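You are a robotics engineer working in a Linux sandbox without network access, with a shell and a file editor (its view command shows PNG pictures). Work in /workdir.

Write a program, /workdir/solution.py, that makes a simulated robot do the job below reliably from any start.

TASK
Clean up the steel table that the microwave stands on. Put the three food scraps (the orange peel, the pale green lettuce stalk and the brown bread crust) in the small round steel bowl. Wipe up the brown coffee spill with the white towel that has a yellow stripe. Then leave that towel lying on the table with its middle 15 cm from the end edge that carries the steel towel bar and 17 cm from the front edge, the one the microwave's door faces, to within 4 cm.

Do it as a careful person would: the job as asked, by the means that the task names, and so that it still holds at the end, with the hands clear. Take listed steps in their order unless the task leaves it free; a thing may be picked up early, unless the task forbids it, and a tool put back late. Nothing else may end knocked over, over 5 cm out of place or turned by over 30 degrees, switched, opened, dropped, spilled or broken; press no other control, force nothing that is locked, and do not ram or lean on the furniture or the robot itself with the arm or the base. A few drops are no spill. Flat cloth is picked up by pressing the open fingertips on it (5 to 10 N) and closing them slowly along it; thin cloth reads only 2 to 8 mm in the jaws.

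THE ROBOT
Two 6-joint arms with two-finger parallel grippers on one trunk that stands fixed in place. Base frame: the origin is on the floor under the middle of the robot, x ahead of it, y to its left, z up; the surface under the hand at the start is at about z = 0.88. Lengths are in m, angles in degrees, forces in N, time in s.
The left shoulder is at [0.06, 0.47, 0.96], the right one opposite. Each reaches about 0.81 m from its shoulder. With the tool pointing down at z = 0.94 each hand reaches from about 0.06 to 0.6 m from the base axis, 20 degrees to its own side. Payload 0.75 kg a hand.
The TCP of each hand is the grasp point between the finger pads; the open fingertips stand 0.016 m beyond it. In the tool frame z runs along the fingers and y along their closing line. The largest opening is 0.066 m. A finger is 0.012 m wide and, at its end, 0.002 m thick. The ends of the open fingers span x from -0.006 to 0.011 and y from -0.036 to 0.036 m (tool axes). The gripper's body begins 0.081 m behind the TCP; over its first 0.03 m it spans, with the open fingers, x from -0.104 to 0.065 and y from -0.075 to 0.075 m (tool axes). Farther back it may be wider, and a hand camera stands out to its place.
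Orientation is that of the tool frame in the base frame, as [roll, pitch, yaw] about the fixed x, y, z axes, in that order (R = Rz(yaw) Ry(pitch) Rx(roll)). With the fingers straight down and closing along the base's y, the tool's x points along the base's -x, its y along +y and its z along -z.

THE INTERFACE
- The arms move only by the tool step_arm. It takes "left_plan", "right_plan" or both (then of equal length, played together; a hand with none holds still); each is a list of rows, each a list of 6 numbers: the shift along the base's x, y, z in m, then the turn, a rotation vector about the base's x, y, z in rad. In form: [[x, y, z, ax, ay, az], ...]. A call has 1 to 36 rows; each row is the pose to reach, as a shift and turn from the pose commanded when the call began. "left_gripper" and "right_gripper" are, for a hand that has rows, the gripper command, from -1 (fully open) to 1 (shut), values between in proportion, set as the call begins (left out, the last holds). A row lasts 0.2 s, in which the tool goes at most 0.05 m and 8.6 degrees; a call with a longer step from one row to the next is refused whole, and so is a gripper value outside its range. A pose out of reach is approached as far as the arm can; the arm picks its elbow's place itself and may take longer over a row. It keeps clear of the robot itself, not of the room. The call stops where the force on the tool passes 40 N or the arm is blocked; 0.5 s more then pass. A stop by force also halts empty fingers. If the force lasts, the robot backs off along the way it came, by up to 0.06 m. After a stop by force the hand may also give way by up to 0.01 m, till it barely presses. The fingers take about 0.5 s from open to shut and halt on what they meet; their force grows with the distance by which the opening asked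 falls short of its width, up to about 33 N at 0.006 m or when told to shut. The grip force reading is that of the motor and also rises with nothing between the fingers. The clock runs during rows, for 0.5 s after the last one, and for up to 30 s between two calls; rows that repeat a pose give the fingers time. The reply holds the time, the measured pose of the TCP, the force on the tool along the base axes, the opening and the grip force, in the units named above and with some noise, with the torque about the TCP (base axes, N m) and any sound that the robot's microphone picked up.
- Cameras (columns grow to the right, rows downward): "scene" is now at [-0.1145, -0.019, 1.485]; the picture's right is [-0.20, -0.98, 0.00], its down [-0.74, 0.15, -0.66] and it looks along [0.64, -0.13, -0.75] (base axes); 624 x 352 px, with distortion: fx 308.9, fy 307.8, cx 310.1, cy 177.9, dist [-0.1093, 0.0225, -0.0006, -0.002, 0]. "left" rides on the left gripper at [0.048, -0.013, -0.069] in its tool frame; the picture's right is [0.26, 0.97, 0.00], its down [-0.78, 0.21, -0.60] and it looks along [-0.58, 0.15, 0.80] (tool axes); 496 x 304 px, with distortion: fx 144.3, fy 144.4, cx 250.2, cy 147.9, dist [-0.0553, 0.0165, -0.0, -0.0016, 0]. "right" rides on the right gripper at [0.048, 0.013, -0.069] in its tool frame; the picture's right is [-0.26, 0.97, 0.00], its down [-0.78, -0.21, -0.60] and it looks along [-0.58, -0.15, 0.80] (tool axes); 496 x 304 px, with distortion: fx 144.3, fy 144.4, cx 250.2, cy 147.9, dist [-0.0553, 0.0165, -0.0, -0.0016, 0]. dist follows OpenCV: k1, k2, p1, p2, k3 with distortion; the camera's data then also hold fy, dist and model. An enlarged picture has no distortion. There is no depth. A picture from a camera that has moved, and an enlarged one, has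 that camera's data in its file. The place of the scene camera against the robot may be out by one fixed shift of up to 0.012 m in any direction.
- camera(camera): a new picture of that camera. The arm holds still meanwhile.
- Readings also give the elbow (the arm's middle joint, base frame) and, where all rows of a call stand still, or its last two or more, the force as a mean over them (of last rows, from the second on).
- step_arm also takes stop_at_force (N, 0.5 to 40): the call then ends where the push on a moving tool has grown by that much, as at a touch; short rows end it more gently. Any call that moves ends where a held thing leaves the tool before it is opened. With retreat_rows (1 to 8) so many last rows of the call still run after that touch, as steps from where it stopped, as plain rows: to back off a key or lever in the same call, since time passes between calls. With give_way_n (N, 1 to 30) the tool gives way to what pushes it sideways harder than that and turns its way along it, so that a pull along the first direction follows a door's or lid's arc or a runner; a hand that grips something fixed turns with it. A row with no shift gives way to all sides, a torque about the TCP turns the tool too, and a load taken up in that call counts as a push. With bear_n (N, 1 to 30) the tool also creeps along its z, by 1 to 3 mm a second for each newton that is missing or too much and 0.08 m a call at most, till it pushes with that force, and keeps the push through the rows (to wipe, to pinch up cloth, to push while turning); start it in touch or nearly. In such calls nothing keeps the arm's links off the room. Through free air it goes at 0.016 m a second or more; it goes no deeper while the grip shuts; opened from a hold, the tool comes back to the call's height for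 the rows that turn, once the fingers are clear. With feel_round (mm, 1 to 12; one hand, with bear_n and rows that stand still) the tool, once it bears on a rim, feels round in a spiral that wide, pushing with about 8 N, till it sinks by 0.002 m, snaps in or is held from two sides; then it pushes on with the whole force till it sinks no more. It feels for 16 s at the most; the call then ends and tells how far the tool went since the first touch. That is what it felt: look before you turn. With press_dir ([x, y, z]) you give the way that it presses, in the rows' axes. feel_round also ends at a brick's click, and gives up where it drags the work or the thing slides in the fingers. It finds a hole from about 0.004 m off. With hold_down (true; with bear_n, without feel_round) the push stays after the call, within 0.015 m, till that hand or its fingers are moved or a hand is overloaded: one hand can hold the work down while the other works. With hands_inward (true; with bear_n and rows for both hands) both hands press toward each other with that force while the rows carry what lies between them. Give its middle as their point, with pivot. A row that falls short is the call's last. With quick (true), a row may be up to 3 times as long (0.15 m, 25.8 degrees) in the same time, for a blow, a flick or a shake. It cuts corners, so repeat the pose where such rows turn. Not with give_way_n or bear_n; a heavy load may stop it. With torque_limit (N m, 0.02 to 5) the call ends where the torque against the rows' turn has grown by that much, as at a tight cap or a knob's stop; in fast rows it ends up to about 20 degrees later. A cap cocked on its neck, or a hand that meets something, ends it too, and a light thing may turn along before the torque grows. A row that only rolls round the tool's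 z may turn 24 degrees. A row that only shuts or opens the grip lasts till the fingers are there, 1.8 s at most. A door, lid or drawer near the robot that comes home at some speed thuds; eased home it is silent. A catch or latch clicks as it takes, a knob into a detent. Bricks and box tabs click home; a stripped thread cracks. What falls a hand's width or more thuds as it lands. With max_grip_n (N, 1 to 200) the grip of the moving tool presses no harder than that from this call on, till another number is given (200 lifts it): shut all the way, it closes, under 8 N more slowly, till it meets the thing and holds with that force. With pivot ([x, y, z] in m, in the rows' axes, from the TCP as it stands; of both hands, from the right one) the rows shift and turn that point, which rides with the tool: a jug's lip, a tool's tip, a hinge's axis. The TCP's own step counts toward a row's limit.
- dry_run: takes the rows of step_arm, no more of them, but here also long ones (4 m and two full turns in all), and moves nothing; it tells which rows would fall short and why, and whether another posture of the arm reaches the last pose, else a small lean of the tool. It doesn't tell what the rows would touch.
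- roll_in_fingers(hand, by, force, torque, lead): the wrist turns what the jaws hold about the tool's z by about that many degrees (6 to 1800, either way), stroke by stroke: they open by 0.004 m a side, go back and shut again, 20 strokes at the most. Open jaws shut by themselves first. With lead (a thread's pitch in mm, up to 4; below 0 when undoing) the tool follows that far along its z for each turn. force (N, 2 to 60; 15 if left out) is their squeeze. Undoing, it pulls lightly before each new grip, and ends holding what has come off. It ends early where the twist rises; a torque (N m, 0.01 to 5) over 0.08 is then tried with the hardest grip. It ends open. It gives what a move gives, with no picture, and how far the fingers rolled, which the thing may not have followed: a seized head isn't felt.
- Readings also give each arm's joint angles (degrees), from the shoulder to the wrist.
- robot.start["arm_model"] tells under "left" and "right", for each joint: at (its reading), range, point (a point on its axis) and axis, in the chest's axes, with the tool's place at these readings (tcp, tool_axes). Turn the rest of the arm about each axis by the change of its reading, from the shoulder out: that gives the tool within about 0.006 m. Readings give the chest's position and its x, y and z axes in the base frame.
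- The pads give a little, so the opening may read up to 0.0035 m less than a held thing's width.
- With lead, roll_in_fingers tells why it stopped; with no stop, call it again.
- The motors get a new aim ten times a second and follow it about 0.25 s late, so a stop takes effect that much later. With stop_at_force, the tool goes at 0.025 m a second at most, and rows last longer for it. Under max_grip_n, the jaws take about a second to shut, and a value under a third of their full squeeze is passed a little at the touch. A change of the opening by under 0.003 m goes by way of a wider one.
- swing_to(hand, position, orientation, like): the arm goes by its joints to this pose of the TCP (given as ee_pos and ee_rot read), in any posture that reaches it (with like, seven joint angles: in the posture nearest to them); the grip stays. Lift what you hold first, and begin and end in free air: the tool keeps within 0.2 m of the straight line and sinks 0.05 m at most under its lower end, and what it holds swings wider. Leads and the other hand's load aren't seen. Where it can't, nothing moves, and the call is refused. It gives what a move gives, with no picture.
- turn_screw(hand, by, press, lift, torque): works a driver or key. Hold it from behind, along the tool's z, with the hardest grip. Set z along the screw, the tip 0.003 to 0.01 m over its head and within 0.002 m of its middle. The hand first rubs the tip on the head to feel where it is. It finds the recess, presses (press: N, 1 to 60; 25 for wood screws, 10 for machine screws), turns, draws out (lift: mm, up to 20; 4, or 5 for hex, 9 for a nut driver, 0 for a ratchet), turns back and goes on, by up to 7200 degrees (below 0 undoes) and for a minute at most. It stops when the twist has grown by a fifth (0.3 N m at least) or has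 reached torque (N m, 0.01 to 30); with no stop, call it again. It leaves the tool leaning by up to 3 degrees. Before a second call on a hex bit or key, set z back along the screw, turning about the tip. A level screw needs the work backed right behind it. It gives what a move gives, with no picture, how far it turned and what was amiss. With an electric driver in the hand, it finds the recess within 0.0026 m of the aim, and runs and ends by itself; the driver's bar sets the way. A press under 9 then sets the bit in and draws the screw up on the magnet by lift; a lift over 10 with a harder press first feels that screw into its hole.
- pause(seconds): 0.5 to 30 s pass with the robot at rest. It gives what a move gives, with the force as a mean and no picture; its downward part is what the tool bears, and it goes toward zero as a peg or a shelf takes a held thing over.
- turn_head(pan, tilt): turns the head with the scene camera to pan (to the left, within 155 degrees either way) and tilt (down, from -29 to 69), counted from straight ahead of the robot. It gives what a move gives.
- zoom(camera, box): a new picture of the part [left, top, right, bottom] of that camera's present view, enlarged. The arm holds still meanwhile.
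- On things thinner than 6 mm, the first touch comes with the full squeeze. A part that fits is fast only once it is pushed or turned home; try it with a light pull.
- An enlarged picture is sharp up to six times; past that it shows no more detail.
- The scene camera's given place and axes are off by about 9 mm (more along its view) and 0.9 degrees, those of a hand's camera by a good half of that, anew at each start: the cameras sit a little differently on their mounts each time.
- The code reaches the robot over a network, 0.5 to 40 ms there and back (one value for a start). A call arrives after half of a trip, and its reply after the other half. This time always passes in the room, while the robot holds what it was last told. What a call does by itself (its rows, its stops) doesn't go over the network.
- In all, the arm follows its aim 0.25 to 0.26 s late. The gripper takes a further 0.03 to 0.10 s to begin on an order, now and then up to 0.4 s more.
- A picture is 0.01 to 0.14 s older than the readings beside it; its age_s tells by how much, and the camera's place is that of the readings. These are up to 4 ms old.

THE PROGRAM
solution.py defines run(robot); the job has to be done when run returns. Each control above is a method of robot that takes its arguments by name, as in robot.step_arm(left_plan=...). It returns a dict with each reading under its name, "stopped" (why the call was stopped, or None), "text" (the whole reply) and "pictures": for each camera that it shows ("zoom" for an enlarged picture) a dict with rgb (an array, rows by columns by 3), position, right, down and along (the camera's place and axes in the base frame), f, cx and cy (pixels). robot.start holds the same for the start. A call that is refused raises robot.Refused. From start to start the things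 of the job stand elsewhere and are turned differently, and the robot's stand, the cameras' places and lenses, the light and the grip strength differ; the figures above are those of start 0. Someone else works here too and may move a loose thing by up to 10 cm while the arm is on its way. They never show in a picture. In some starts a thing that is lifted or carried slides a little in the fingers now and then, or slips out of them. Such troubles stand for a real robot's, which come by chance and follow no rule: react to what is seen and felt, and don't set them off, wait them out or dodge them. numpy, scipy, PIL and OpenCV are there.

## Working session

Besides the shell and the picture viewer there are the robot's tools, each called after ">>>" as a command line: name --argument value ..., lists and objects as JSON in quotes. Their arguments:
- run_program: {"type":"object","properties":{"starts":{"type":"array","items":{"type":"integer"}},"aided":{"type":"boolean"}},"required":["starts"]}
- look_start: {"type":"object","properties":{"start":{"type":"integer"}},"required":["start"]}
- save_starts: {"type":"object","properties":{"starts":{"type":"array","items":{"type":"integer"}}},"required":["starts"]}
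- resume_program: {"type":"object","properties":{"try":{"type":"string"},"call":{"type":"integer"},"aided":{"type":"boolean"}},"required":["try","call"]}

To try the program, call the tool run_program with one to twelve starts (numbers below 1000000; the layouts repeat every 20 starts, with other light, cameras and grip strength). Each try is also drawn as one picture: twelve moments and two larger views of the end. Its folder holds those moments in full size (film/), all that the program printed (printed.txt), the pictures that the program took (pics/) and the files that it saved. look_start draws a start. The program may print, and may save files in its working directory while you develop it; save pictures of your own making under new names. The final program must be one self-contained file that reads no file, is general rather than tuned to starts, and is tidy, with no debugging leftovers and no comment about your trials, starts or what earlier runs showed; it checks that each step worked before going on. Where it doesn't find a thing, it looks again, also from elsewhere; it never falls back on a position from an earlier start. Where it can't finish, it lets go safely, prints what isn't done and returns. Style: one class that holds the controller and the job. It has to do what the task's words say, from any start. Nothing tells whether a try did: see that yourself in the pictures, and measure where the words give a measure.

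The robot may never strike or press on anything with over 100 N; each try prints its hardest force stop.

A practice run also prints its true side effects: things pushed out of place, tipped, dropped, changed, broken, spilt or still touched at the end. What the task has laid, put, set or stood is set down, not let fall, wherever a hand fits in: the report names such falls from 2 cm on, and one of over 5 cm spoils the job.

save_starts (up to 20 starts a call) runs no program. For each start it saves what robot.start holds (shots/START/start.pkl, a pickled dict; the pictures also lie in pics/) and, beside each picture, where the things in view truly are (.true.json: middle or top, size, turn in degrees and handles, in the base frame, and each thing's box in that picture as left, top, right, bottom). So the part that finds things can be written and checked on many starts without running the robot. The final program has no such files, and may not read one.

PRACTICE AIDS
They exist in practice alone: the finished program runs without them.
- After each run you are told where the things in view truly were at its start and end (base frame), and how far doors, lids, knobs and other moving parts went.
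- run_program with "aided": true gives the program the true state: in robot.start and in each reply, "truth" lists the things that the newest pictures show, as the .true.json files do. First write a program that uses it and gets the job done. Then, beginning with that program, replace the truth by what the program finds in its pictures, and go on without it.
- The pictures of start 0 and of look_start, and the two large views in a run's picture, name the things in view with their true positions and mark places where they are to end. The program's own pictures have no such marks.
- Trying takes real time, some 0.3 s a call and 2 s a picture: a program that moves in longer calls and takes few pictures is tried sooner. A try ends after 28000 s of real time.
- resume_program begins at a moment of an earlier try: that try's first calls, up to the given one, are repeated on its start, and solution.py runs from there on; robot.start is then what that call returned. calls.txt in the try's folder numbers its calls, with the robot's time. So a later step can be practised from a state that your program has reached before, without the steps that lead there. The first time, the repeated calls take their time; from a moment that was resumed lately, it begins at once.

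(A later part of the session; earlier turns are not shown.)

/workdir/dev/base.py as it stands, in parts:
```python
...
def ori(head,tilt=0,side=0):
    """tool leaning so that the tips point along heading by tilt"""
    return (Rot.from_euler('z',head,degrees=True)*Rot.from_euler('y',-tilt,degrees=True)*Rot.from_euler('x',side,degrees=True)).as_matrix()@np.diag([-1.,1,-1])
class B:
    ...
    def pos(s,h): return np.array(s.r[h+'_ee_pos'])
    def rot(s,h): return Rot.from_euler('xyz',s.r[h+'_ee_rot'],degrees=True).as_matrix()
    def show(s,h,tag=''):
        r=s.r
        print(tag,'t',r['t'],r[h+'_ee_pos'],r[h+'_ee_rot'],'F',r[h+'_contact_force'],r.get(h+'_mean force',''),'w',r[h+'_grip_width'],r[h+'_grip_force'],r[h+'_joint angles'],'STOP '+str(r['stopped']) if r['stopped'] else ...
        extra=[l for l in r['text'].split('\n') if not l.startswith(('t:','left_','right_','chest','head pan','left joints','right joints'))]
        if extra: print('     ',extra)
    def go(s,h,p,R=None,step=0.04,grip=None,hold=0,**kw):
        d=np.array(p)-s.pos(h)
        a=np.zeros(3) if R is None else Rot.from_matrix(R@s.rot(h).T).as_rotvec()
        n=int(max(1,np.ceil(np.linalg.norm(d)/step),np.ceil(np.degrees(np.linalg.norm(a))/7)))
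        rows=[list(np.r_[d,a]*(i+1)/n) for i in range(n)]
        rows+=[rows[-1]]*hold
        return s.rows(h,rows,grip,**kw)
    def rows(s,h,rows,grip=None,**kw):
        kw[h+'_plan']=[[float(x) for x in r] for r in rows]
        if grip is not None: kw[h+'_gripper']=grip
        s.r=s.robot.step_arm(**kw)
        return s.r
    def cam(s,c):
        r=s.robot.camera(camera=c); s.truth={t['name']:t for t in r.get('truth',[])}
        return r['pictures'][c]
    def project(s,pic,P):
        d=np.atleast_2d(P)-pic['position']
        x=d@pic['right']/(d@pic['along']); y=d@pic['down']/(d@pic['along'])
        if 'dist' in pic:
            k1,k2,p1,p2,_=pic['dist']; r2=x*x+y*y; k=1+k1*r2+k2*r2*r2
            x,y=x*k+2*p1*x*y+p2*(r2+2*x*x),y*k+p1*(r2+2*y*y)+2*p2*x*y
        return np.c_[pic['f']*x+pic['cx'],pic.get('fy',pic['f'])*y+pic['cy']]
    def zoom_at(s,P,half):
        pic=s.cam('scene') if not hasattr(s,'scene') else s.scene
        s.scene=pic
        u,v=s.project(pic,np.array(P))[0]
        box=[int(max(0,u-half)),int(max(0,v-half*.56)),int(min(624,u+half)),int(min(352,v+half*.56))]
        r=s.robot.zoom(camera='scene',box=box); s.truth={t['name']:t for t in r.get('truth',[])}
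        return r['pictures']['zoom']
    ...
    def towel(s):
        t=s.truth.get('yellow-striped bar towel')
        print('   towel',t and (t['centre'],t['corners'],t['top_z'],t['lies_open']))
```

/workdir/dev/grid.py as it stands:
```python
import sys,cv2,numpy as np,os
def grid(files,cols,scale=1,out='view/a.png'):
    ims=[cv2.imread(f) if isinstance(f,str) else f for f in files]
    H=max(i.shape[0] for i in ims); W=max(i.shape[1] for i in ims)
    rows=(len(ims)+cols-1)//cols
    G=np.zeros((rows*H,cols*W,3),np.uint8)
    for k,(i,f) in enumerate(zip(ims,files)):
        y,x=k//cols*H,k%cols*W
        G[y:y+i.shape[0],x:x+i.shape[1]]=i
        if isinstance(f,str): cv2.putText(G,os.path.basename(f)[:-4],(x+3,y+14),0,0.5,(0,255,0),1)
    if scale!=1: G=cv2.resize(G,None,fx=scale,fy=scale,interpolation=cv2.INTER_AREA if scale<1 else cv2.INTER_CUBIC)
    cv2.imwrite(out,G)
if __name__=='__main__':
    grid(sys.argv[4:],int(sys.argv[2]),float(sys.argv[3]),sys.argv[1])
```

>>> resume_program --try "runs/005_start2" --call 19 --aided true

```text
start 2: the program ran to its end; ended at 55 s after 15 calls; force stops 0; side effects: cook towel is still touched; picture: runs/006_start2/film.png
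truly, at the start (base frame, m): orange peel middle [0.319, -0.229, 0.887], turned 33.0 degrees; soup bowl middle [0.287, 0.044, 0.906], turned 95.0 degrees; lettuce stalk middle [0.451, -0.113, 0.888], turned 46.0 degrees; bread crust middle [0.454, -0.224, 0.889], turned -178.0 degrees; yellow-striped bar towel middle [0.348, -0.397, 0.884], its own corners [[0.26, -0.323, 0.881], [0.259, -0.33, 0.883], [0.265, -0.33, 0.884], [0.27, -0.326, 0.885]], 26% lying open; oil bottle lid middle [0.43, 0.53, 1.083], turned -90.0 degrees; hot sauce bottle lid middle [0.5, 0.43, 1.083], turned -90.0 degrees; oil bottle middle [0.43, 0.53, 0.984], turned -90.0 degrees; hot sauce bottle middle [0.5, 0.43, 0.984], turned -90.0 degrees; dip cup middle [0.37, 0.7, 0.898], turned -90.0 degrees; microwave time dial middle [0.563, -0.139, 1.037], turned to 0.0 degrees (shut 0.0, open 330.0); microwave start button middle [0.572, -0.161, 0.929], slid to -0.0 (shut 0.0, open 0.002); dip cup middle [0.37, 0.8, 0.898], turned -90.0 degrees; microwave stop button middle [0.572, -0.117, 0.929], slid to -0.0 (shut 0.0, open 0.002)
truly, at the end (base frame, m): orange peel middle [0.319, -0.222, 0.887], turned 26.0 degrees; soup bowl middle [0.287, 0.044, 0.906], turned 95.0 degrees; lettuce stalk middle [0.451, -0.113, 0.888], turned 46.0 degrees; bread crust middle [0.454, -0.224, 0.889], turned -178.0 degrees; yellow-striped bar towel middle [0.353, -0.31, 0.888], its own corners [[0.271, -0.243, 0.881], [0.268, -0.262, 0.883], [0.276, -0.259, 0.884], [0.282, -0.253, 0.885]], 22% lying open; microwave table top [0.618, -0.09, 0.88], turned -90.0 degrees; oil bottle lid middle [0.43, 0.53, 1.083], turned -90.0 degrees; hot sauce bottle lid middle [0.5, 0.43, 1.083], turned -90.0 degrees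; oil bottle middle [0.43, 0.53, 0.984], turned -90.0 degrees; microwave start button middle [0.572, -0.161, 0.929], slid to -0.0 (shut 0.0, open 0.002); hot sauce bottle middle [0.5, 0.43, 0.984], turned -90.0 degrees; microwave stop button middle [0.572, -0.117, 0.929], slid to -0.0 (shut 0.0, open 0.002); microwave time dial middle [0.563, -0.139, 1.037], turned to 0.0 degrees (shut 0.0, open 330.0); dip cup middle [0.37, 0.7, 0.898], turned -90.0 degrees; dip cup middle [0.37, 0.8, 0.898], turned -90.0 degrees
truly, parts that move: microwave time dial turns from 0 (shut) to 330 (open) degrees: 0 at the start, 0 to 0 on the way, 0 at the end; microwave start button slides from 0 (shut) to 2 (open) mm: -0 at the start, -0 to -0 on the way, -0 at the end; microwave stop button slides from 0 (shut) to 2 (open) mm: -0 at the start, -0 to -0 on the way, -0 at the end
slide t 23.3 [0.3582, -0.3138, 0.9001] [179.2, 2.7, 179.7] F [-6.6, -9.2, 11.1]  w 0.0082 24.2 [28.0, 2.4, 0.0, 119.3, -0.6, 55.6, 28.6] 
   towel ([0.344, -0.309, 0.888], [[0.434, -0.254, 0.881], [0.262, -0.242, 0.881], [0.26, -0.365, 0.882], [0.413, -0.377, 0.896]], 0.917, 0.21)
slide t 27.2 [0.5756, -0.3831, 0.8997] [179.1, 2.2, -180.0] F [-17.3, -1.7, 8.8]  w 0.0082 24.0 [9.4, 35.6, 0.0, 67.9, 0.5, 74.2, 9.2] 
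slide t 31.3 [0.3671, -0.3152, 0.9001] [179.6, 2.3, 179.6] F [11.3, 2.3, 12.1]  w 0.0082 24.1 [27.2, 3.9, 0.0, 117.3, -0.9, 56.6, 28.0] 
   towel ([0.354, -0.31, 0.888], [[0.443, -0.254, 0.881], [0.271, -0.244, 0.881], [0.269, -0.367, 0.881], [0.423, -0.376, 0.897]], 0.917, 0.22)
35.219066858291626
slide t 35.2 [0.5729, -0.3849, 0.8998] [179.3, 2.4, 180.0] F [-16.9, -2.0, 8.6]  w 0.0082 23.9 [9.3, 34.9, 0.0, 69.2, 0.3, 73.6, 9.2] 
slide t 39.4 [0.3668, -0.3147, 0.9002] [179.6, 2.3, 179.6] F [11.9, 1.0, 12.7]  w 0.0082 23.7 [27.3, 3.9, 0.0, 117.3, -0.9, 56.6, 28.1] 
   towel ([0.354, -0.309, 0.888], [[0.442, -0.253, 0.881], [0.271, -0.243, 0.881], [0.269, -0.366, 0.881], [0.424, -0.374, 0.898]], 0.917, 0.22)
65.22426414489746
slide t 43.3 [0.5734, -0.3852, 0.8999] [179.3, 2.4, 180.0] F [-17.6, -2.3, 8.7]  w 0.0082 24.0 [9.3, 34.9, 0.0, 69.1, 0.3, 73.6, 9.2] 
slide t 47.4 [0.367, -0.3151, 0.9001] [179.6, 2.3, 179.6] F [12.0, 1.8, 12.9]  w 0.0082 23.8 [27.2, 3.9, 0.0, 117.4, -0.8, 56.6, 28.0] 
   towel ([0.354, -0.31, 0.888], [[0.442, -0.253, 0.881], [0.272, -0.243, 0.881], [0.27, -0.367, 0.881], [0.425, -0.373, 0.899]], 0.917, 0.22)
96.9327540397644
slide t 51.3 [0.5729, -0.3846, 0.8995] [179.3, 2.4, 180.0] F [-17.7, -1.7, 8.5]  w 0.0082 23.7 [9.4, 34.9, 0.0, 69.1, 0.3, 73.6, 9.2] 
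slide t 55.5 [0.366, -0.3154, 0.9002] [179.7, 2.2, 179.6] F [12.6, 1.9, 10.5]  w 0.0082 24.1 [27.2, 3.8, 0.0, 117.4, -0.8, 56.7, 28.0] 
   towel ([0.353, -0.31, 0.888], [[0.445, -0.257, 0.881], [0.271, -0.243, 0.881], [0.269, -0.367, 0.881], [0.424, -0.372, 0.9]], 0.916, 0.22)
131.50875067710876
```

```bash
cd /workdir; python3 dev/grid.py view/a.png 2 1 $(ls runs/006_start2/pics/*zoom.png)
```

```text
(no output)
```

View /workdir/view/a.png

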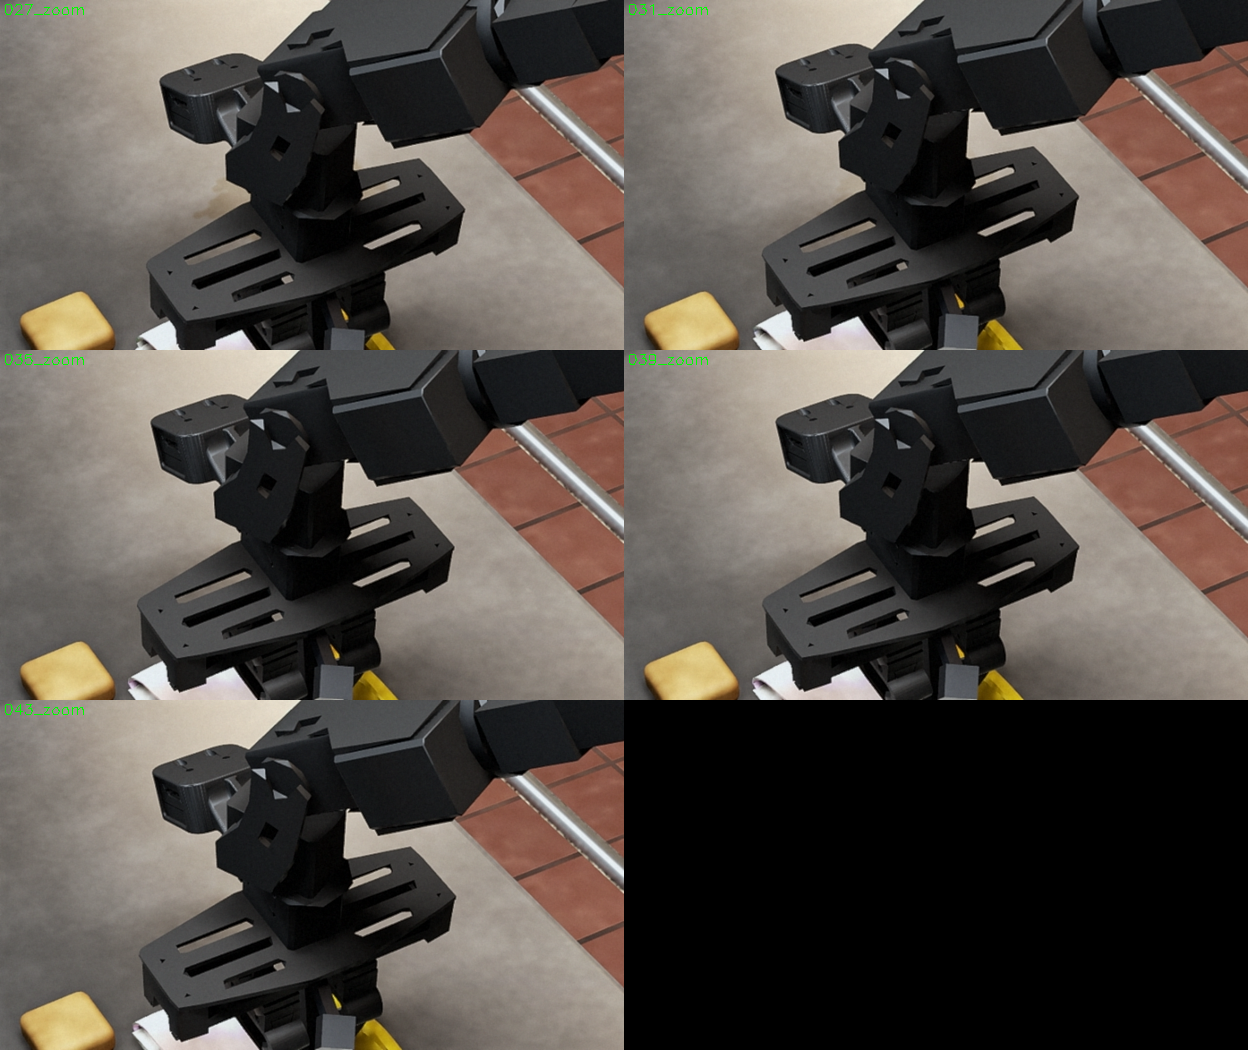

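```bash
cd /workdir; cat runs/006_start2/calls.txt | tr '\n' ';'; cat dev/base.py > solution.py; cat >> solution.py <<'E'
def run(robot):
    b=B(robot); h='right'; t0=time.time()
    Z=[0.48,-0.39,0.88]
    def slide(pts,f=5,step=0.015):
        p0=b.pos(h)[:2]; cur=p0.copy(); rows=[]
        for p in pts:
            p=np.array(p); n=int(np.ceil(np.linalg.norm(p-cur)/step))
            rows+=[list(cur+(p-cur)*(i+1)/n-p0)+[0,0,0,0] for i in range(n)]; cur=p
        b.rows(h,rows,bear_n=f); b.show(h,'slide')
    slide([[0.36,-0.39]])
    b.rows(h,[[0]*6]*3,grip=-1); b.show(h,'open')
    b.go(h,b.pos(h)+[0,0,0.12]); b.cam(h)
    b.go(h,[0.25,-0.62,1.1])
    b.zoom_at(Z,80); b.towel(); b.zoom_at(Z,45)
E
```

```text
1 1.4 s turn_head;2 1.4 s camera;3 1.4 s zoom;4 3.4 s step_arm;5 4.1 s step_arm;6 4.1 s camera;7 5.8 s step_arm;8 7.3 s step_arm;9 7.3 s zoom;10 9.5 s step_arm;11 10.7 s step_arm;12 12.9 s step_arm;13 14.9 s step_arm;14 14.9 s camera;15 14.9 s zoom;16 18.2 s step_arm;17 18.2 s camera;18 18.2 s zoom;19 21.5 s step_arm;20 23.3 s step_arm;21 23.3 s camera;22 23.3 s zoom;23 27.2 s step_arm;24 31.3 s step_arm;25 31.3 s zoom;26 35.2 s step_arm;27 39.4 s step_arm;28 39.4 s zoom;29 43.3 s step_arm;30 47.4 s step_arm;31 47.4 s zoom;32 51.3 s step_arm;33 55.5 s step_arm;34 55.5 s zoom;
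```

>>> resume_program --try "runs/006_start2" --call 24 --aided true

```text
start 2: the program ran to its end; ended at 38 s after 8 calls; force stops 0; side effects: none; picture: runs/007_start2/film.png
truly, at the start (base frame, m): orange peel middle [0.319, -0.229, 0.887], turned 33.0 degrees; soup bowl middle [0.287, 0.044, 0.906], turned 95.0 degrees; lettuce stalk middle [0.451, -0.113, 0.888], turned 46.0 degrees; bread crust middle [0.454, -0.224, 0.889], turned -178.0 degrees; yellow-striped bar towel middle [0.348, -0.397, 0.884], its own corners [[0.26, -0.323, 0.881], [0.259, -0.33, 0.883], [0.265, -0.33, 0.884], [0.27, -0.326, 0.885]], 26% lying open; oil bottle lid middle [0.43, 0.53, 1.083], turned -90.0 degrees; hot sauce bottle lid middle [0.5, 0.43, 1.083], turned -90.0 degrees; oil bottle middle [0.43, 0.53, 0.984], turned -90.0 degrees; hot sauce bottle middle [0.5, 0.43, 0.984], turned -90.0 degrees; dip cup middle [0.37, 0.7, 0.898], turned -90.0 degrees; microwave time dial middle [0.563, -0.139, 1.037], turned to 0.0 degrees (shut 0.0, open 330.0); microwave start button middle [0.572, -0.161, 0.929], slid to -0.0 (shut 0.0, open 0.002); dip cup middle [0.37, 0.8, 0.898], turned -90.0 degrees; microwave stop button middle [0.572, -0.117, 0.929], slid to -0.0 (shut 0.0, open 0.002)
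truly, at the end (base frame, m): orange peel middle [0.319, -0.223, 0.887], turned 27.0 degrees; soup bowl middle [0.287, 0.044, 0.906], turned 95.0 degrees; lettuce stalk middle [0.451, -0.113, 0.888], turned 46.0 degrees; bread crust middle [0.454, -0.224, 0.889], turned -178.0 degrees; yellow-striped bar towel middle [0.343, -0.379, 0.885], its own corners [[0.257, -0.308, 0.881], [0.254, -0.321, 0.883], [0.26, -0.315, 0.884], [0.265, -0.309, 0.885]], 26% lying open; oil bottle lid middle [0.43, 0.53, 1.083], turned -90.0 degrees; hot sauce bottle lid middle [0.5, 0.43, 1.083], turned -90.0 degrees; oil bottle middle [0.43, 0.53, 0.984], turned -90.0 degrees; hot sauce bottle middle [0.5, 0.43, 0.984], turned -90.0 degrees; dip cup middle [0.37, 0.7, 0.898], turned -90.0 degrees; dip cup middle [0.37, 0.8, 0.898], turned -90.0 degrees
truly, parts that move: microwave time dial turns from 0 (shut) to 330 (open) degrees: 0 at the start, 0 to 0 on the way, 0 at the end; microwave start button slides from 0 (shut) to 2 (open) mm: -0 at the start, -0 to -0 on the way, -0 at the end; microwave stop button slides from 0 (shut) to 2 (open) mm: -0 at the start, -0 to -0 on the way, -0 at the end
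slide t 33.0 [0.3568, -0.3825, 0.8999] [179.2, 2.1, -179.9] F [10.8, 6.5, 12.1]  w 0.0082 24.2 [16.3, -2.0, 0.0, 124.7, 0.2, 55.1, 16.1] 
open t 35.4 [0.3573, -0.3823, 0.901] [179.1, 2.2, -179.9] F [-3.6, -0.9, 2.0] [-3.08, -1.1, 1.75] w 0.0649 0.0 [16.3, -2.0, 0.0, 124.6, 0.3, 55.1, 16.0] 
   towel ([0.343, -0.379, 0.885], [[0.431, -0.449, 0.881], [0.428, -0.311, 0.881], [0.257, -0.308, 0.881], [0.258, -0.458, 0.885]], 0.901, 0.26)
```

>>> resume_program --try "runs/006_start2" --call 33 --aided true

```text
start 2: the program ran to its end; ended at 62 s after 8 calls; force stops 0; side effects: none; picture: runs/008_start2/film.png
truly, at the start (base frame, m): orange peel middle [0.319, -0.229, 0.887], turned 33.0 degrees; soup bowl middle [0.287, 0.044, 0.906], turned 95.0 degrees; lettuce stalk middle [0.451, -0.113, 0.888], turned 46.0 degrees; bread crust middle [0.454, -0.224, 0.889], turned -178.0 degrees; yellow-striped bar towel middle [0.348, -0.397, 0.884], its own corners [[0.26, -0.323, 0.881], [0.259, -0.33, 0.883], [0.265, -0.33, 0.884], [0.27, -0.326, 0.885]], 26% lying open; oil bottle lid middle [0.43, 0.53, 1.083], turned -90.0 degrees; hot sauce bottle lid middle [0.5, 0.43, 1.083], turned -90.0 degrees; oil bottle middle [0.43, 0.53, 0.984], turned -90.0 degrees; hot sauce bottle middle [0.5, 0.43, 0.984], turned -90.0 degrees; dip cup middle [0.37, 0.7, 0.898], turned -90.0 degrees; microwave time dial middle [0.563, -0.139, 1.037], turned to 0.0 degrees (shut 0.0, open 330.0); microwave start button middle [0.572, -0.161, 0.929], slid to -0.0 (shut 0.0, open 0.002); dip cup middle [0.37, 0.8, 0.898], turned -90.0 degrees; microwave stop button middle [0.572, -0.117, 0.929], slid to -0.0 (shut 0.0, open 0.002)
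truly, at the end (base frame, m): orange peel middle [0.319, -0.222, 0.887], turned 26.0 degrees; soup bowl middle [0.287, 0.044, 0.906], turned 95.0 degrees; lettuce stalk middle [0.451, -0.113, 0.888], turned 46.0 degrees; bread crust middle [0.454, -0.224, 0.889], turned -178.0 degrees; yellow-striped bar towel middle [0.344, -0.38, 0.885], its own corners [[0.258, -0.309, 0.881], [0.255, -0.321, 0.883], [0.262, -0.314, 0.884], [0.266, -0.31, 0.885]], 26% lying open; oil bottle lid middle [0.43, 0.53, 1.083], turned -90.0 degrees; hot sauce bottle lid middle [0.5, 0.43, 1.083], turned -90.0 degrees; oil bottle middle [0.43, 0.53, 0.984], turned -90.0 degrees; hot sauce bottle middle [0.5, 0.43, 0.984], turned -90.0 degrees; dip cup middle [0.37, 0.7, 0.898], turned -90.0 degrees; dip cup middle [0.37, 0.8, 0.898], turned -90.0 degrees
truly, parts that move: microwave time dial turns from 0 (shut) to 330 (open) degrees: 0 at the start, 0 to 0 on the way, 0 at the end; microwave start button slides from 0 (shut) to 2 (open) mm: -0 at the start, -0 to -0 on the way, -0 at the end; microwave stop button slides from 0 (shut) to 2 (open) mm: -0 at the start, -0 to -0 on the way, -0 at the end
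slide t 57.0 [0.3572, -0.3829, 0.8998] [179.2, 2.1, -179.9] F [10.9, 6.4, 12.1]  w 0.0082 24.2 [16.2, -1.9, 0.0, 124.6, 0.2, 55.1, 16.0] 
open t 59.3 [0.3578, -0.3829, 0.901] [179.1, 2.2, -179.9] F [-3.5, -0.7, 2.2] [-2.79, -0.97, 2.06] w 0.0649 0.0 [16.2, -1.9, 0.0, 124.5, 0.3, 55.1, 15.9] 
   towel ([0.344, -0.38, 0.885], [[0.43, -0.452, 0.883], [0.431, -0.314, 0.881], [0.258, -0.309, 0.881], [0.258, -0.458, 0.885]], 0.9, 0.26)
```

```bash
cd /workdir; python3 dev/grid.py view/a.png 2 1 $(ls runs/007_start2/pics/*zoom.png runs/008_start2/pics/*zoom.png)
```

```text
(no output)
```

View /workdir/view/a.png

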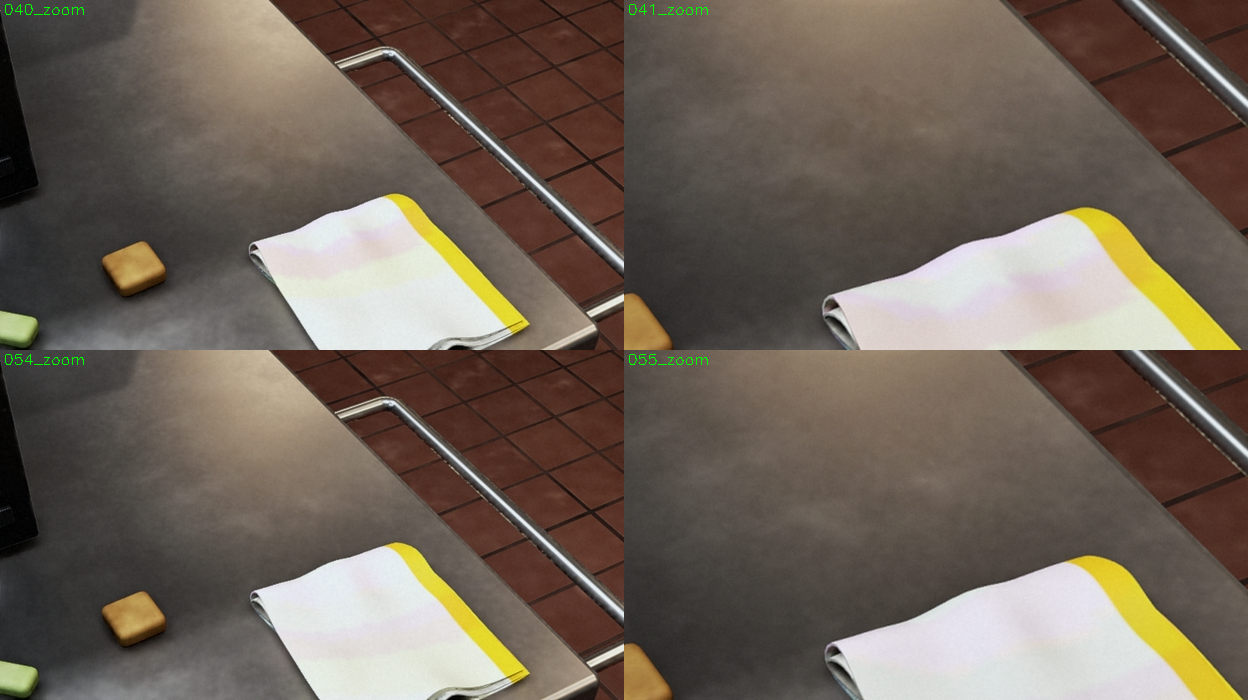

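```bash
cd /workdir; cat dev/base.py > solution.py; cat >> solution.py <<'E'
def run(robot):
    b=B(robot); t0=time.time()
    h='left'
    b.go(h,[0.25,0.4,1.15]); b.show(h)
    h='right'
    b.r=robot.turn_head(pan=-5,tilt=42)
    c=[0.62,-0.13]
    for tilt in (35,45,55,62):
        b.go(h,c+[0.96],ori(31,tilt)); b.show(h,'hover %d'%tilt)
        b.go(h,c+[0.935],ori(31,tilt)); b.show(h,'hover %d'%tilt)
        b.go(h,c+[0.885],step=0.005,stop_at_force=6); b.show(h,'touch')
        b.cam(h); b.zoom_at([0.57,-0.16,0.92],55)
        b.go(h,c+[0.96]); b.show(h,'up')
    b.go(h,[0.35,-0.35,1.1],ori(0,0))
    h='left'
    c=[0.701,0.106]
    b.go(h,[0.55,0.2,1.05],ori(-30,41)); b.show(h)
    for k in range(2):
        b.go(h,c+[0.98],ori(-30,41)); b.show(h,'over bowl')
    b.cam(h)
    b.go(h,c+[0.955],ori(-30,41)); b.show(h,'over bowl')
    b.go(h,c+[0.93],step=0.005,stop_at_force=6); b.show(h,'touch')
    b.cam(h); b.zoom_at([0.67,0.12,0.93],55)
    b.go(h,c+[0.91],step=0.005,stop_at_force=6); b.show(h,'touch')
    b.cam(h); b.zoom_at([0.67,0.12,0.93],55)
    b.go(h,c+[0.99]); b.show(h,'up')
E
```

```text
(no output)
```

>>> run_program --starts '[17]' --aided true

```text
start 17: the program ran to its end; ended at 39 s after 40 calls; force stops 0; side effects: none; picture: runs/009_start17/film.png
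truly, at the start (base frame, m): orange peel middle [0.523, -0.049, 0.887], turned -171.0 degrees; soup bowl middle [0.701, 0.106, 0.906], turned 138.0 degrees; lettuce stalk middle [0.528, -0.137, 0.888], turned 31.0 degrees; bread crust middle [0.721, -0.148, 0.889], turned -41.0 degrees; yellow-striped bar towel middle [0.425, -0.208, 0.884], its own corners [[0.415, -0.094, 0.881], [0.409, -0.098, 0.883], [0.414, -0.102, 0.884], [0.42, -0.104, 0.885]], 26% lying open
truly, at the end (base frame, m): orange peel middle [0.523, -0.049, 0.887], turned -171.0 degrees; soup bowl middle [0.701, 0.106, 0.906], turned 138.0 degrees; lettuce stalk middle [0.526, -0.137, 0.888], turned 31.0 degrees; bread crust middle [0.721, -0.148, 0.889], turned -41.0 degrees; yellow-striped bar towel middle [0.425, -0.208, 0.884], its own corners [[0.415, -0.094, 0.881], [0.409, -0.098, 0.883], [0.414, -0.102, 0.884], [0.42, -0.104, 0.885]], 26% lying open; microwave table top [0.833, -0.182, 0.88], turned -135.0 degrees; microwave start button middle [0.75, -0.2, 0.929], slid to -0.0 (shut 0.0, open 0.002); microwave stop button middle [0.781, -0.168, 0.929], slid to -0.0 (shut 0.0, open 0.002); microwave time dial middle [0.76, -0.178, 1.037], turned to 0.0 degrees (shut 0.0, open 330.0); microwave door middle [0.951, -0.023, 1.031], turned to 0.0 degrees (shut 0.0, open 100.0)
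truly, parts that move: microwave start button slides from 0 (shut) to 2 (open) mm: -0 at the start, -0 to -0 on the way, -0 at the end; microwave time dial turns from 0 (shut) to 330 (open) degrees: 0 at the start, 0 to 0 on the way, 0 at the end; microwave stop button slides from 0 (shut) to 2 (open) mm: -0 at the start, -0 to -0 on the way, -0 at the end; microwave door turns from 0 (shut) to 100 (open) degrees: 0 at the start, 0 to 0 on the way, 0 at the end
 -150.0] F [2.6, -0.1, -0.4]  w 0.0659 0.0 [31.4, 36.7, 0.0, 87.6, 4.4, -8.5, -3.8] STOP stopped in row 13 (right hand): the force on the tool changed by as much as was asked; the commanded pose now lies on the row's line, as far along as the tool got
      ["stopped in row 13 (right hand): the force on the tool changed by as much as was asked; the commanded pose now lies on the row's line, as far along as the tool got"]
up t 28.9 [0.617, -0.129, 0.9368] [-179.6, 61.7, -148.1] F [-1.7, 0.6, -8.3]  w 0.0659 0.1 [31.5, 33.5, 0.0, 85.6, 10.6, -0.8, -10.8] 
      ["right hand out of reach, approached as far as the arm can: row 2 (row 2: the arm can't take that pose from this posture; short by 0.004 m and 0.0 degrees)"]
 t 32.2 [0.5447, 0.2037, 1.0426] [-179.8, 39.7, 150.3] F [-12.9, 6.3, -4.0]  w 0.0659 0.0 [28.4, 13.6, 0.0, 84.3, 1.5, 42.4, -2.1] 
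over bowl t 33.9 [0.6788, 0.1217, 0.9881] [179.9, 41.2, 149.9] F [-10.1, 6.6, 0.5]  w 0.0659 0.1 [29.2, 59.8, 0.0, 15.0, 0.5, 64.1, -0.9] 
      ['left hand out of reach, approached as far as the arm can: row 5 (row 5: the arm is stretched; short by 0.034 m and 0.0 degrees)']
over bowl t 34.6 [0.6788, 0.1216, 0.9879] [179.9, 41.2, 149.9] F [-9.3, 6.0, -0.1]  w 0.0659 0.0 [29.2, 60.0, 0.0, 14.7, 0.5, 64.2, -0.9] 
      ['left hand out of reach, approached as far as the arm can: row 1 (row 1: the arm is stretched; short by 0.027 m and 0.0 degrees)']
over bowl t 35.3 [0.6801, 0.1211, 0.9844] [179.9, 41.2, 149.9] F [-4.8, 4.0, 1.5]  w 0.0659 0.1 [29.3, 61.1, 0.0, 13.0, 0.5, 64.7, -0.9] 
      ['left hand out of reach, approached as far as the arm can: row 1 (row 1: the arm is stretched; short by 0.018 m and 0.0 degrees)']
touch t 36.6 [0.6824, 0.1185, 0.9695] [179.9, 40.8, 149.9] F [-2.8, 3.6, 3.4]  w 0.0659 0.0 [29.3, 62.9, 0.0, 12.2, 0.4, 64.1, -0.8] 
      ['left hand out of reach, approached as far as the arm can: row 4 (row 4: the arm is stretched; short by 0.006 m and 0.0 degrees)']
touch t 38.6 [0.6883, 0.1138, 0.9423] [179.9, 41.0, 149.9] F [-2.2, 2.2, 5.0]  w 0.0659 0.1 [29.5, 65.7, 0.0, 12.0, 0.4, 61.3, -0.7] 
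      ['left hand out of reach, approached as far as the arm can: row 7 (row 7: the arm is stretched; short by 0.006 m and 0.0 degrees)']
up t 39.4 [0.6883, 0.1137, 0.9423] [179.9, 41.0, 149.9] F [-2.6, 2.1, 3.0]  w 0.0659 0.1 [29.5, 65.7, 0.0, 12.0, 0.3, 61.3, -0.7] 
      ['left hand out of reach, approached as far as the arm can: row 1 (row 1: the arm is stretched; short by 0.024 m and 0.0 degrees)']
```

```bash
cd /workdir; grep -v '^      \["stopped' runs/009_start17/printed.txt | head -20 | cut -c1-190; python3 dev/grid.py view/a.png 2 0.9 $(ls runs/009_start17/pics/*zoom.png); python3 dev/grid.py view/b.png 3 0.8 $(ls runs/009_start17/pics/*left.png | tail -3)
```

```text
 t 2.4 [0.2531, 0.3983, 1.1569] [-180.0, -0.2, 179.9] F [8.2, -4.1, 8.3]  w 0.0659 0.0 [20.2, -25.6, 0.0, 96.0, 0.1, 109.8, 20.2] 
hover 35 t 6.2 [0.6145, -0.1319, 0.9542] [179.5, 34.1, -148.7] F [-19.8, -10.8, -3.3]  w 0.0659 0.0 [31.2, 40.2, 0.0, 55.7, 0.7, 50.0, -0.5] 
hover 35 t 6.9 [0.6216, -0.1295, 0.9411] [179.9, 35.6, -148.8] F [3.8, 2.8, 5.5]  w 0.0659 0.0 [31.2, 41.5, 0.0, 56.4, 0.2, 46.5, -0.2] 
touch t 10.0 [0.6216, -0.1297, 0.8943] [179.7, 35.7, -149.2] F [-9.5, -6.3, -1.2]  w 0.0659 0.0 [31.2, 43.8, 0.0, 61.3, 0.1, 39.2, 0.2] STOP stopped in row 12 (right hand): the force on the 
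up t 10.9 [0.6207, -0.1312, 0.9391] [179.8, 33.3, -149.3] F [-0.4, -0.9, -7.1]  w 0.0659 0.0 [31.2, 42.7, 0.0, 53.8, -0.1, 50.2, 0.4] 
hover 45 t 11.9 [0.6221, -0.1292, 0.9664] [180.0, 45.0, -148.9] F [20.6, 11.6, -0.1]  w 0.0659 0.0 [31.2, 35.5, 0.0, 66.5, -0.2, 33.1, 0.2] 
hover 45 t 12.6 [0.6196, -0.1306, 0.9489] [-179.8, 46.2, -148.7] F [11.9, 5.4, 3.1]  w 0.0659 0.1 [31.3, 35.3, 0.0, 70.7, -0.3, 27.7, 0.2] 
touch t 15.7 [0.619, -0.13, 0.8975] [-179.8, 47.5, -148.6] F [3.7, 2.1, 5.0]  w 0.0659 0.0 [31.4, 38.7, 0.0, 75.8, -0.5, 18.1, 0.4] 
up t 16.7 [0.6181, -0.1312, 0.9295] [-179.8, 45.0, -148.7] F [-1.3, -1.0, -8.0]  w 0.0659 0.2 [31.3, 36.7, 0.0, 71.6, -0.6, 26.7, 0.5] 
hover 55 t 17.6 [0.6239, -0.1285, 0.964] [-180.0, 55.0, -149.4] F [19.9, 9.9, -1.7]  w 0.0659 0.0 [31.4, 32.9, 0.0, 76.7, -2.8, 15.5, 3.1] 
hover 55 t 18.3 [0.6181, -0.1299, 0.9494] [179.9, 56.2, -149.0] F [10.7, 5.5, 1.5]  w 0.0659 0.0 [31.5, 32.8, 0.0, 80.6, -1.9, 10.4, 2.1] 
touch t 21.9 [0.6194, -0.1295, 0.8979] [179.5, 57.4, -149.4] F [3.0, 2.3, -0.9]  w 0.0659 0.0 [31.4, 37.6, 0.0, 83.7, -6.3, 1.3, 6.7] STOP stopped in row 13 (right hand): the force on the to
up t 22.9 [0.6195, -0.1319, 0.9406] [-179.9, 55.2, -148.7] F [-1.2, -0.6, -7.0]  w 0.0659 0.0 [31.1, 33.7, 0.0, 80.3, 0.7, 10.9, -0.8] 
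hover 62 t 23.7 [0.6226, -0.1277, 0.9641] [179.2, 62.0, -149.5] F [17.5, 9.6, -2.9]  w 0.0659 0.0 [31.3, 32.0, 0.0, 82.7, 1.1, 3.3, -0.8] 
hover 62 t 24.8 [0.6186, -0.1308, 0.9541] [-179.8, 63.5, -148.5] F [7.8, 3.8, 2.6]  w 0.0659 0.1 [31.3, 31.9, 0.0, 85.8, 1.9, -1.2, -2.0] 
touch t 27.9 [0.6197, -0.1305, 0.9094] [179.3, 64.3, -150.0] F [2.6, -0.1, -0.4]  w 0.0659 0.0 [31.4, 36.7, 0.0, 87.6, 4.4, -8.5, -3.8] STOP stopped in row 13 (right hand): the force on the 
up t 28.9 [0.617, -0.129, 0.9368] [-179.6, 61.7, -148.1] F [-1.7, 0.6, -8.3]  w 0.0659 0.1 [31.5, 33.5, 0.0, 85.6, 10.6, -0.8, -10.8] 
      ["right hand out of reach, approached as far as the arm can: row 2 (row 2: the arm can't take that pose from this posture; short by 0.004 m and 0.0 degrees)"]
 t 32.2 [0.5447, 0.2037, 1.0426] [-179.8, 39.7, 150.3] F [-12.9, 6.3, -4.0]  w 0.0659 0.0 [28.4, 13.6, 0.0, 84.3, 1.5, 42.4, -2.1] 
over bowl t 33.9 [0.6788, 0.1217, 0.9881] [179.9, 41.2, 149.9] F [-10.1, 6.6, 0.5]  w 0.0659 0.1 [29.2, 59.8, 0.0, 15.0, 0.5, 64.1, -0.9] 
```

View /workdir/view/a.png

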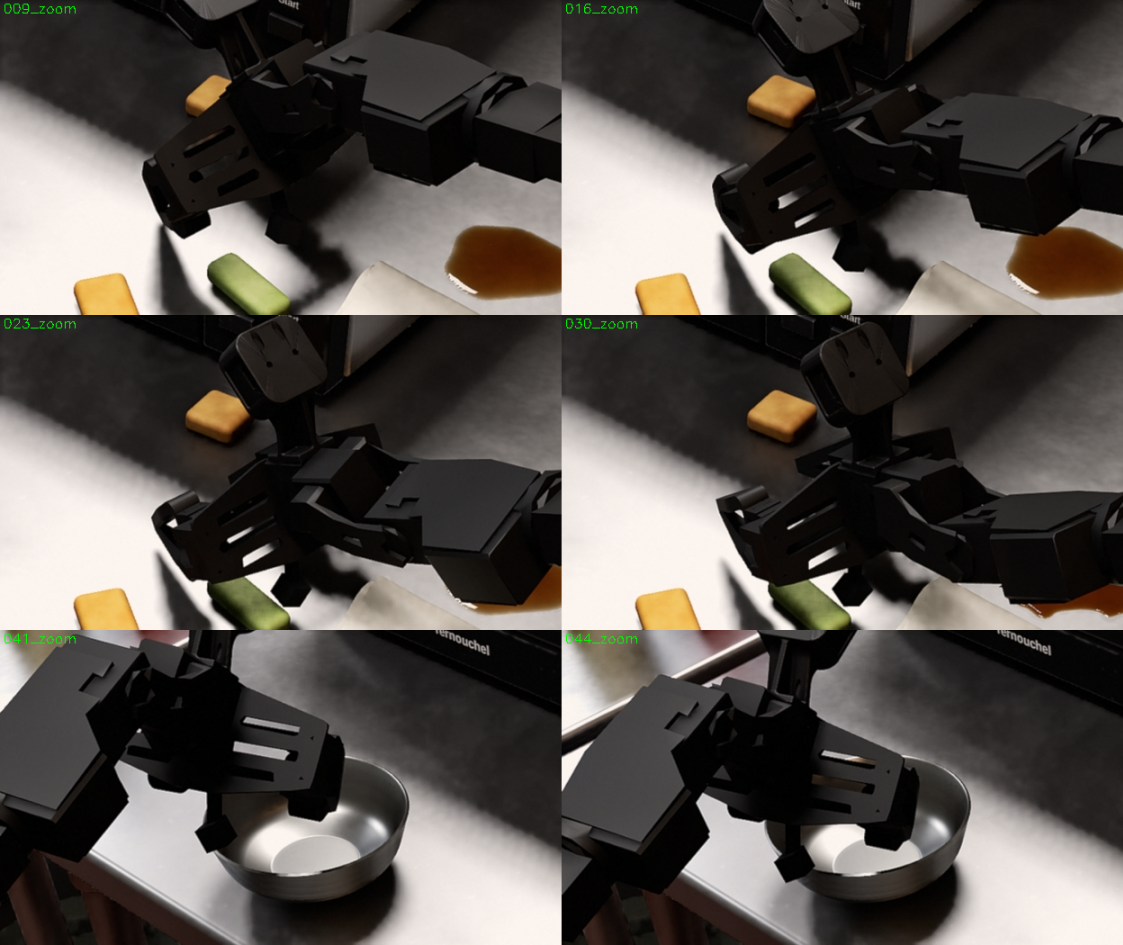

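View /workdir/view/b.png

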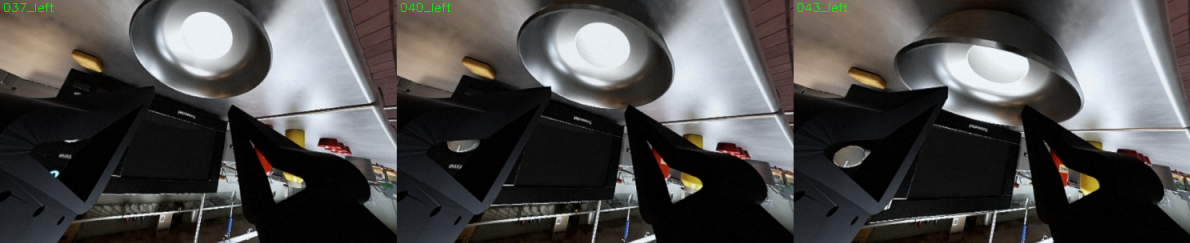

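```bash
cd /workdir; cat > dev/truth.py <<'E'
import json,numpy as np
def truth(s):
    T={}
    for c in ['scene','left','right']:
        for t in json.load(open(f'/workdir/shots/{s%20}/pics/000_{c}.true.json'))['things']:
            T[t['name']]=t
    tw=np.array(T['yellow-striped bar towel']['centre'][:2]); cs=np.array(T['yellow-striped bar towel']['corners'])[:,:2]
    d=cs[0]-cs[3]; a=np.radians(round(np.degrees(np.arctan2(d[1],d[0]))/45)*45)
    v=np.array([np.cos(a),np.sin(a)]); u=np.array([-v[1],v[0]])
    T['corner']=tw-0.093*u-0.095*v; T['u']=u; T['v']=v
    return T
if __name__=='__main__':
    for s in range(20):
        T=truth(s); f=lambda n:((np.array(T[n]['centre'][:2])-T['corner'])@np.array([T['u'],T['v']]).T).round(3)
        print(s,T['corner'].round(3),T['v'].round(2),[ (n[:5],*f(n).tolist()) for n in ['orange peel','lettuce stalk','bread crust','soup bowl']])
E
python3 dev/truth.py
cat dev/base.py > solution.py; cat >> solution.py <<'E'
def run(robot):
    b=B(robot)
    S={'left':np.array([0.06,0.47]),'right':np.array([0.06,-0.47])}
    for stage in (0,1):
        kw={}
        for h,sg in (('left',1),('right',-1)):
            p=b.pos(h); d=p[:2]-S[h]; r0=np.hypot(*d); a0=np.arctan2(d[1],d[0]); R0=b.rot(h)
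            a1=a0 if stage==0 else sg*np.radians(70)
            n=8 if stage==0 else 20
            rows=[]
            for i in range(1,n+1):
                k=i/n; r=r0+(0.25-r0)*k; a=a0+(a1-a0)*k
                q=np.r_[S[h]+r*np.array([np.cos(a),np.sin(a)]),p[2]+(1.17-p[2])*min(1,2*k if r0<0.4 else k)]
                rows.append([float(x) for x in np.r_[q-p,0,0,a1*k if stage else 0]])
            kw[h+'_plan']=rows
        b.r=robot.step_arm(**kw); b.show('left'); b.show('right')
    pics=[]
    pics.append(b.cam('scene')); T=b.truth
    tw=np.array(T['yellow-striped bar towel']['centre'][:2]); cs=np.array(T['yellow-striped bar towel']['corners'])[:,:2]
    d=cs[0]-cs[3]; a=np.radians(round(np.degrees(np.arctan2(d[1],d[0]))/45)*45)
    v=np.array([np.cos(a),np.sin(a)]); u=np.array([-v[1],v[0]]); c=tw-0.093*u-0.095*v
    P=lambda a,b_,z=0.88:np.r_[c+a*u+b_*v,z]
    d=P(0.33,0.25)-np.array([-0.12,0,1.485])
    b.r=robot.turn_head(pan=float(np.degrees(np.arctan2(d[1],d[0]))),tilt=float(np.degrees(np.arctan2(-d[2],np.hypot(d[0],d[1])))))
    pic=b.cam('scene'); pics.append(pic)
    for u0,u1,v0,v1 in [(-0.1,0.82,-0.03,0.45),(-0.02,0.42,-0.02,0.34),(0.36,0.8,-0.02,0.34),(0,0.2,0,0.32)]:
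        uv=b.project(pic,[P(a,b_) for a in (u0,u1) for b_ in (v0,v1)])
        box=[int(max(0,uv[:,0].min())),int(max(0,uv[:,1].min())),int(min(624,uv[:,0].max())),int(min(352,uv[:,1].max()))]
        pics.append(robot.zoom(camera='scene',box=box)['pictures']['zoom'])
    pickle.dump(pics,open('survey.pkl','wb'))
E
```

```text
0 [ 0.292 -0.207] [ 0.71 -0.71] [('orang', 0.252, -0.0), ('lettu', 0.263, 0.227), ('bread', 0.303, 0.135), ('soup ', 0.554, 0.048)]
1 [ 0.253 -0.49 ] [1. 0.] [('orang', 0.327, 0.057), ('lettu', 0.209, 0.063), ('bread', 0.363, 0.217), ('soup ', 0.51, 0.201)]
2 [ 0.253 -0.49 ] [1. 0.] [('orang', 0.261, 0.066), ('lettu', 0.377, 0.198), ('bread', 0.266, 0.201), ('soup ', 0.534, 0.034)]
3 [ 0.257 -0.313] [ 0.71 -0.71] [('orang', 0.261, -0.003), ('lettu', 0.239, 0.153), ('bread', 0.336, 0.279), ('soup ', 0.398, 0.048)]
4 [ 0.303 -0.44 ] [1. 0.] [('orang', 0.263, 0.044), ('lettu', 0.509, 0.111), ('bread', 0.366, 0.199), ('soup ', 0.67, 0.117)]
5 [ 0.257 -0.172] [ 0.71 -0.71] [('orang', 0.238, 0.001), ('lettu', 0.219, 0.221), ('bread', 0.368, 0.202), ('soup ', 0.531, 0.096)]
6 [ 0.253 -0.39 ] [1. 0.] [('orang', 0.336, 0.014), ('lettu', 0.332, 0.174), ('bread', 0.431, 0.25), ('soup ', 0.57, 0.143)]
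7 [ 0.257 -0.172] [ 0.71 -0.71] [('orang', 0.307, 0.129), ('lettu', 0.208, 0.143), ('bread', 0.199, 0.218), ('soup ', 0.43, 0.055)]
8 [ 0.253 -0.49 ] [1. 0.] [('orang', 0.255, 0.151), ('lettu', 0.194, 0.056), ('bread', 0.388, 0.229), ('soup ', 0.45, 0.051)]
9 [ 0.253 -0.49 ] [1. 0.] [('orang', 0.236, 0.048), ('lettu', 0.222, 0.152), ('bread', 0.297, 0.234), ('soup ', 0.496, 0.153)]
10 [ 0.257 -0.172] [ 0.71 -0.71] [('orang', 0.229, 0.053), ('lettu', 0.221, -0.006), ('bread', 0.286, 0.291), ('soup ', 0.546, 0.052)]
11 [0.253 0.21 ] [1. 0.] [('orang', 0.248, 0.012), ('lettu', 0.211, 0.227), ('bread', 0.358, 0.273), ('soup ', 0.39, 0.092)]
12 [ 0.303 -0.44 ] [1. 0.] [('orang', 0.243, 0.016), ('lettu', 0.231, 0.099), ('bread', 0.309, 0.257), ('soup ', 0.485, 0.164)]
13 [ 0.303 -0.44 ] [1. 0.] [('orang', 0.258, 0.028), ('lettu', 0.321, 0.16), ('bread', 0.4, 0.131), ('soup ', 0.537, 0.16)]
14 [ 0.253 -0.39 ] [1. 0.] [('orang', 0.23, 0.052), ('lettu', 0.239, 0.148), ('bread', 0.474, 0.209), ('soup ', 0.572, 0.077)]
15 [ 0.257 -0.243] [ 0.71 -0.71] [('orang', 0.256, 0.033), ('lettu', 0.305, 0.202), ('bread', 0.222, 0.358), ('soup ', 0.423, 0.062)]
16 [ 0.253 -0.49 ] [1. 0.] [('orang', 0.372, 0.154), ('lettu', 0.254, 0.125), ('bread', 0.554, 0.22), ('soup ', 0.547, 0.055)]
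17 [ 0.292 -0.207] [ 0.71 -0.71] [('orang', 0.275, 0.052), ('lettu', 0.216, 0.118), ('bread', 0.345, 0.262), ('soup ', 0.51, 0.068)]
18 [ 0.253 -0.39 ] [1. 0.] [('orang', 0.198, 0.069), ('lettu', 0.211, 0.153), ('bread', 0.453, 0.286), ('soup ', 0.48, 0.147)]
19 [ 0.253 -0.39 ] [1. 0.] [('orang', 0.452, 0.038), ('lettu', 0.405, 0.106), ('bread', 0.463, 0.174), ('soup ', 0.616, 0.127)]
```

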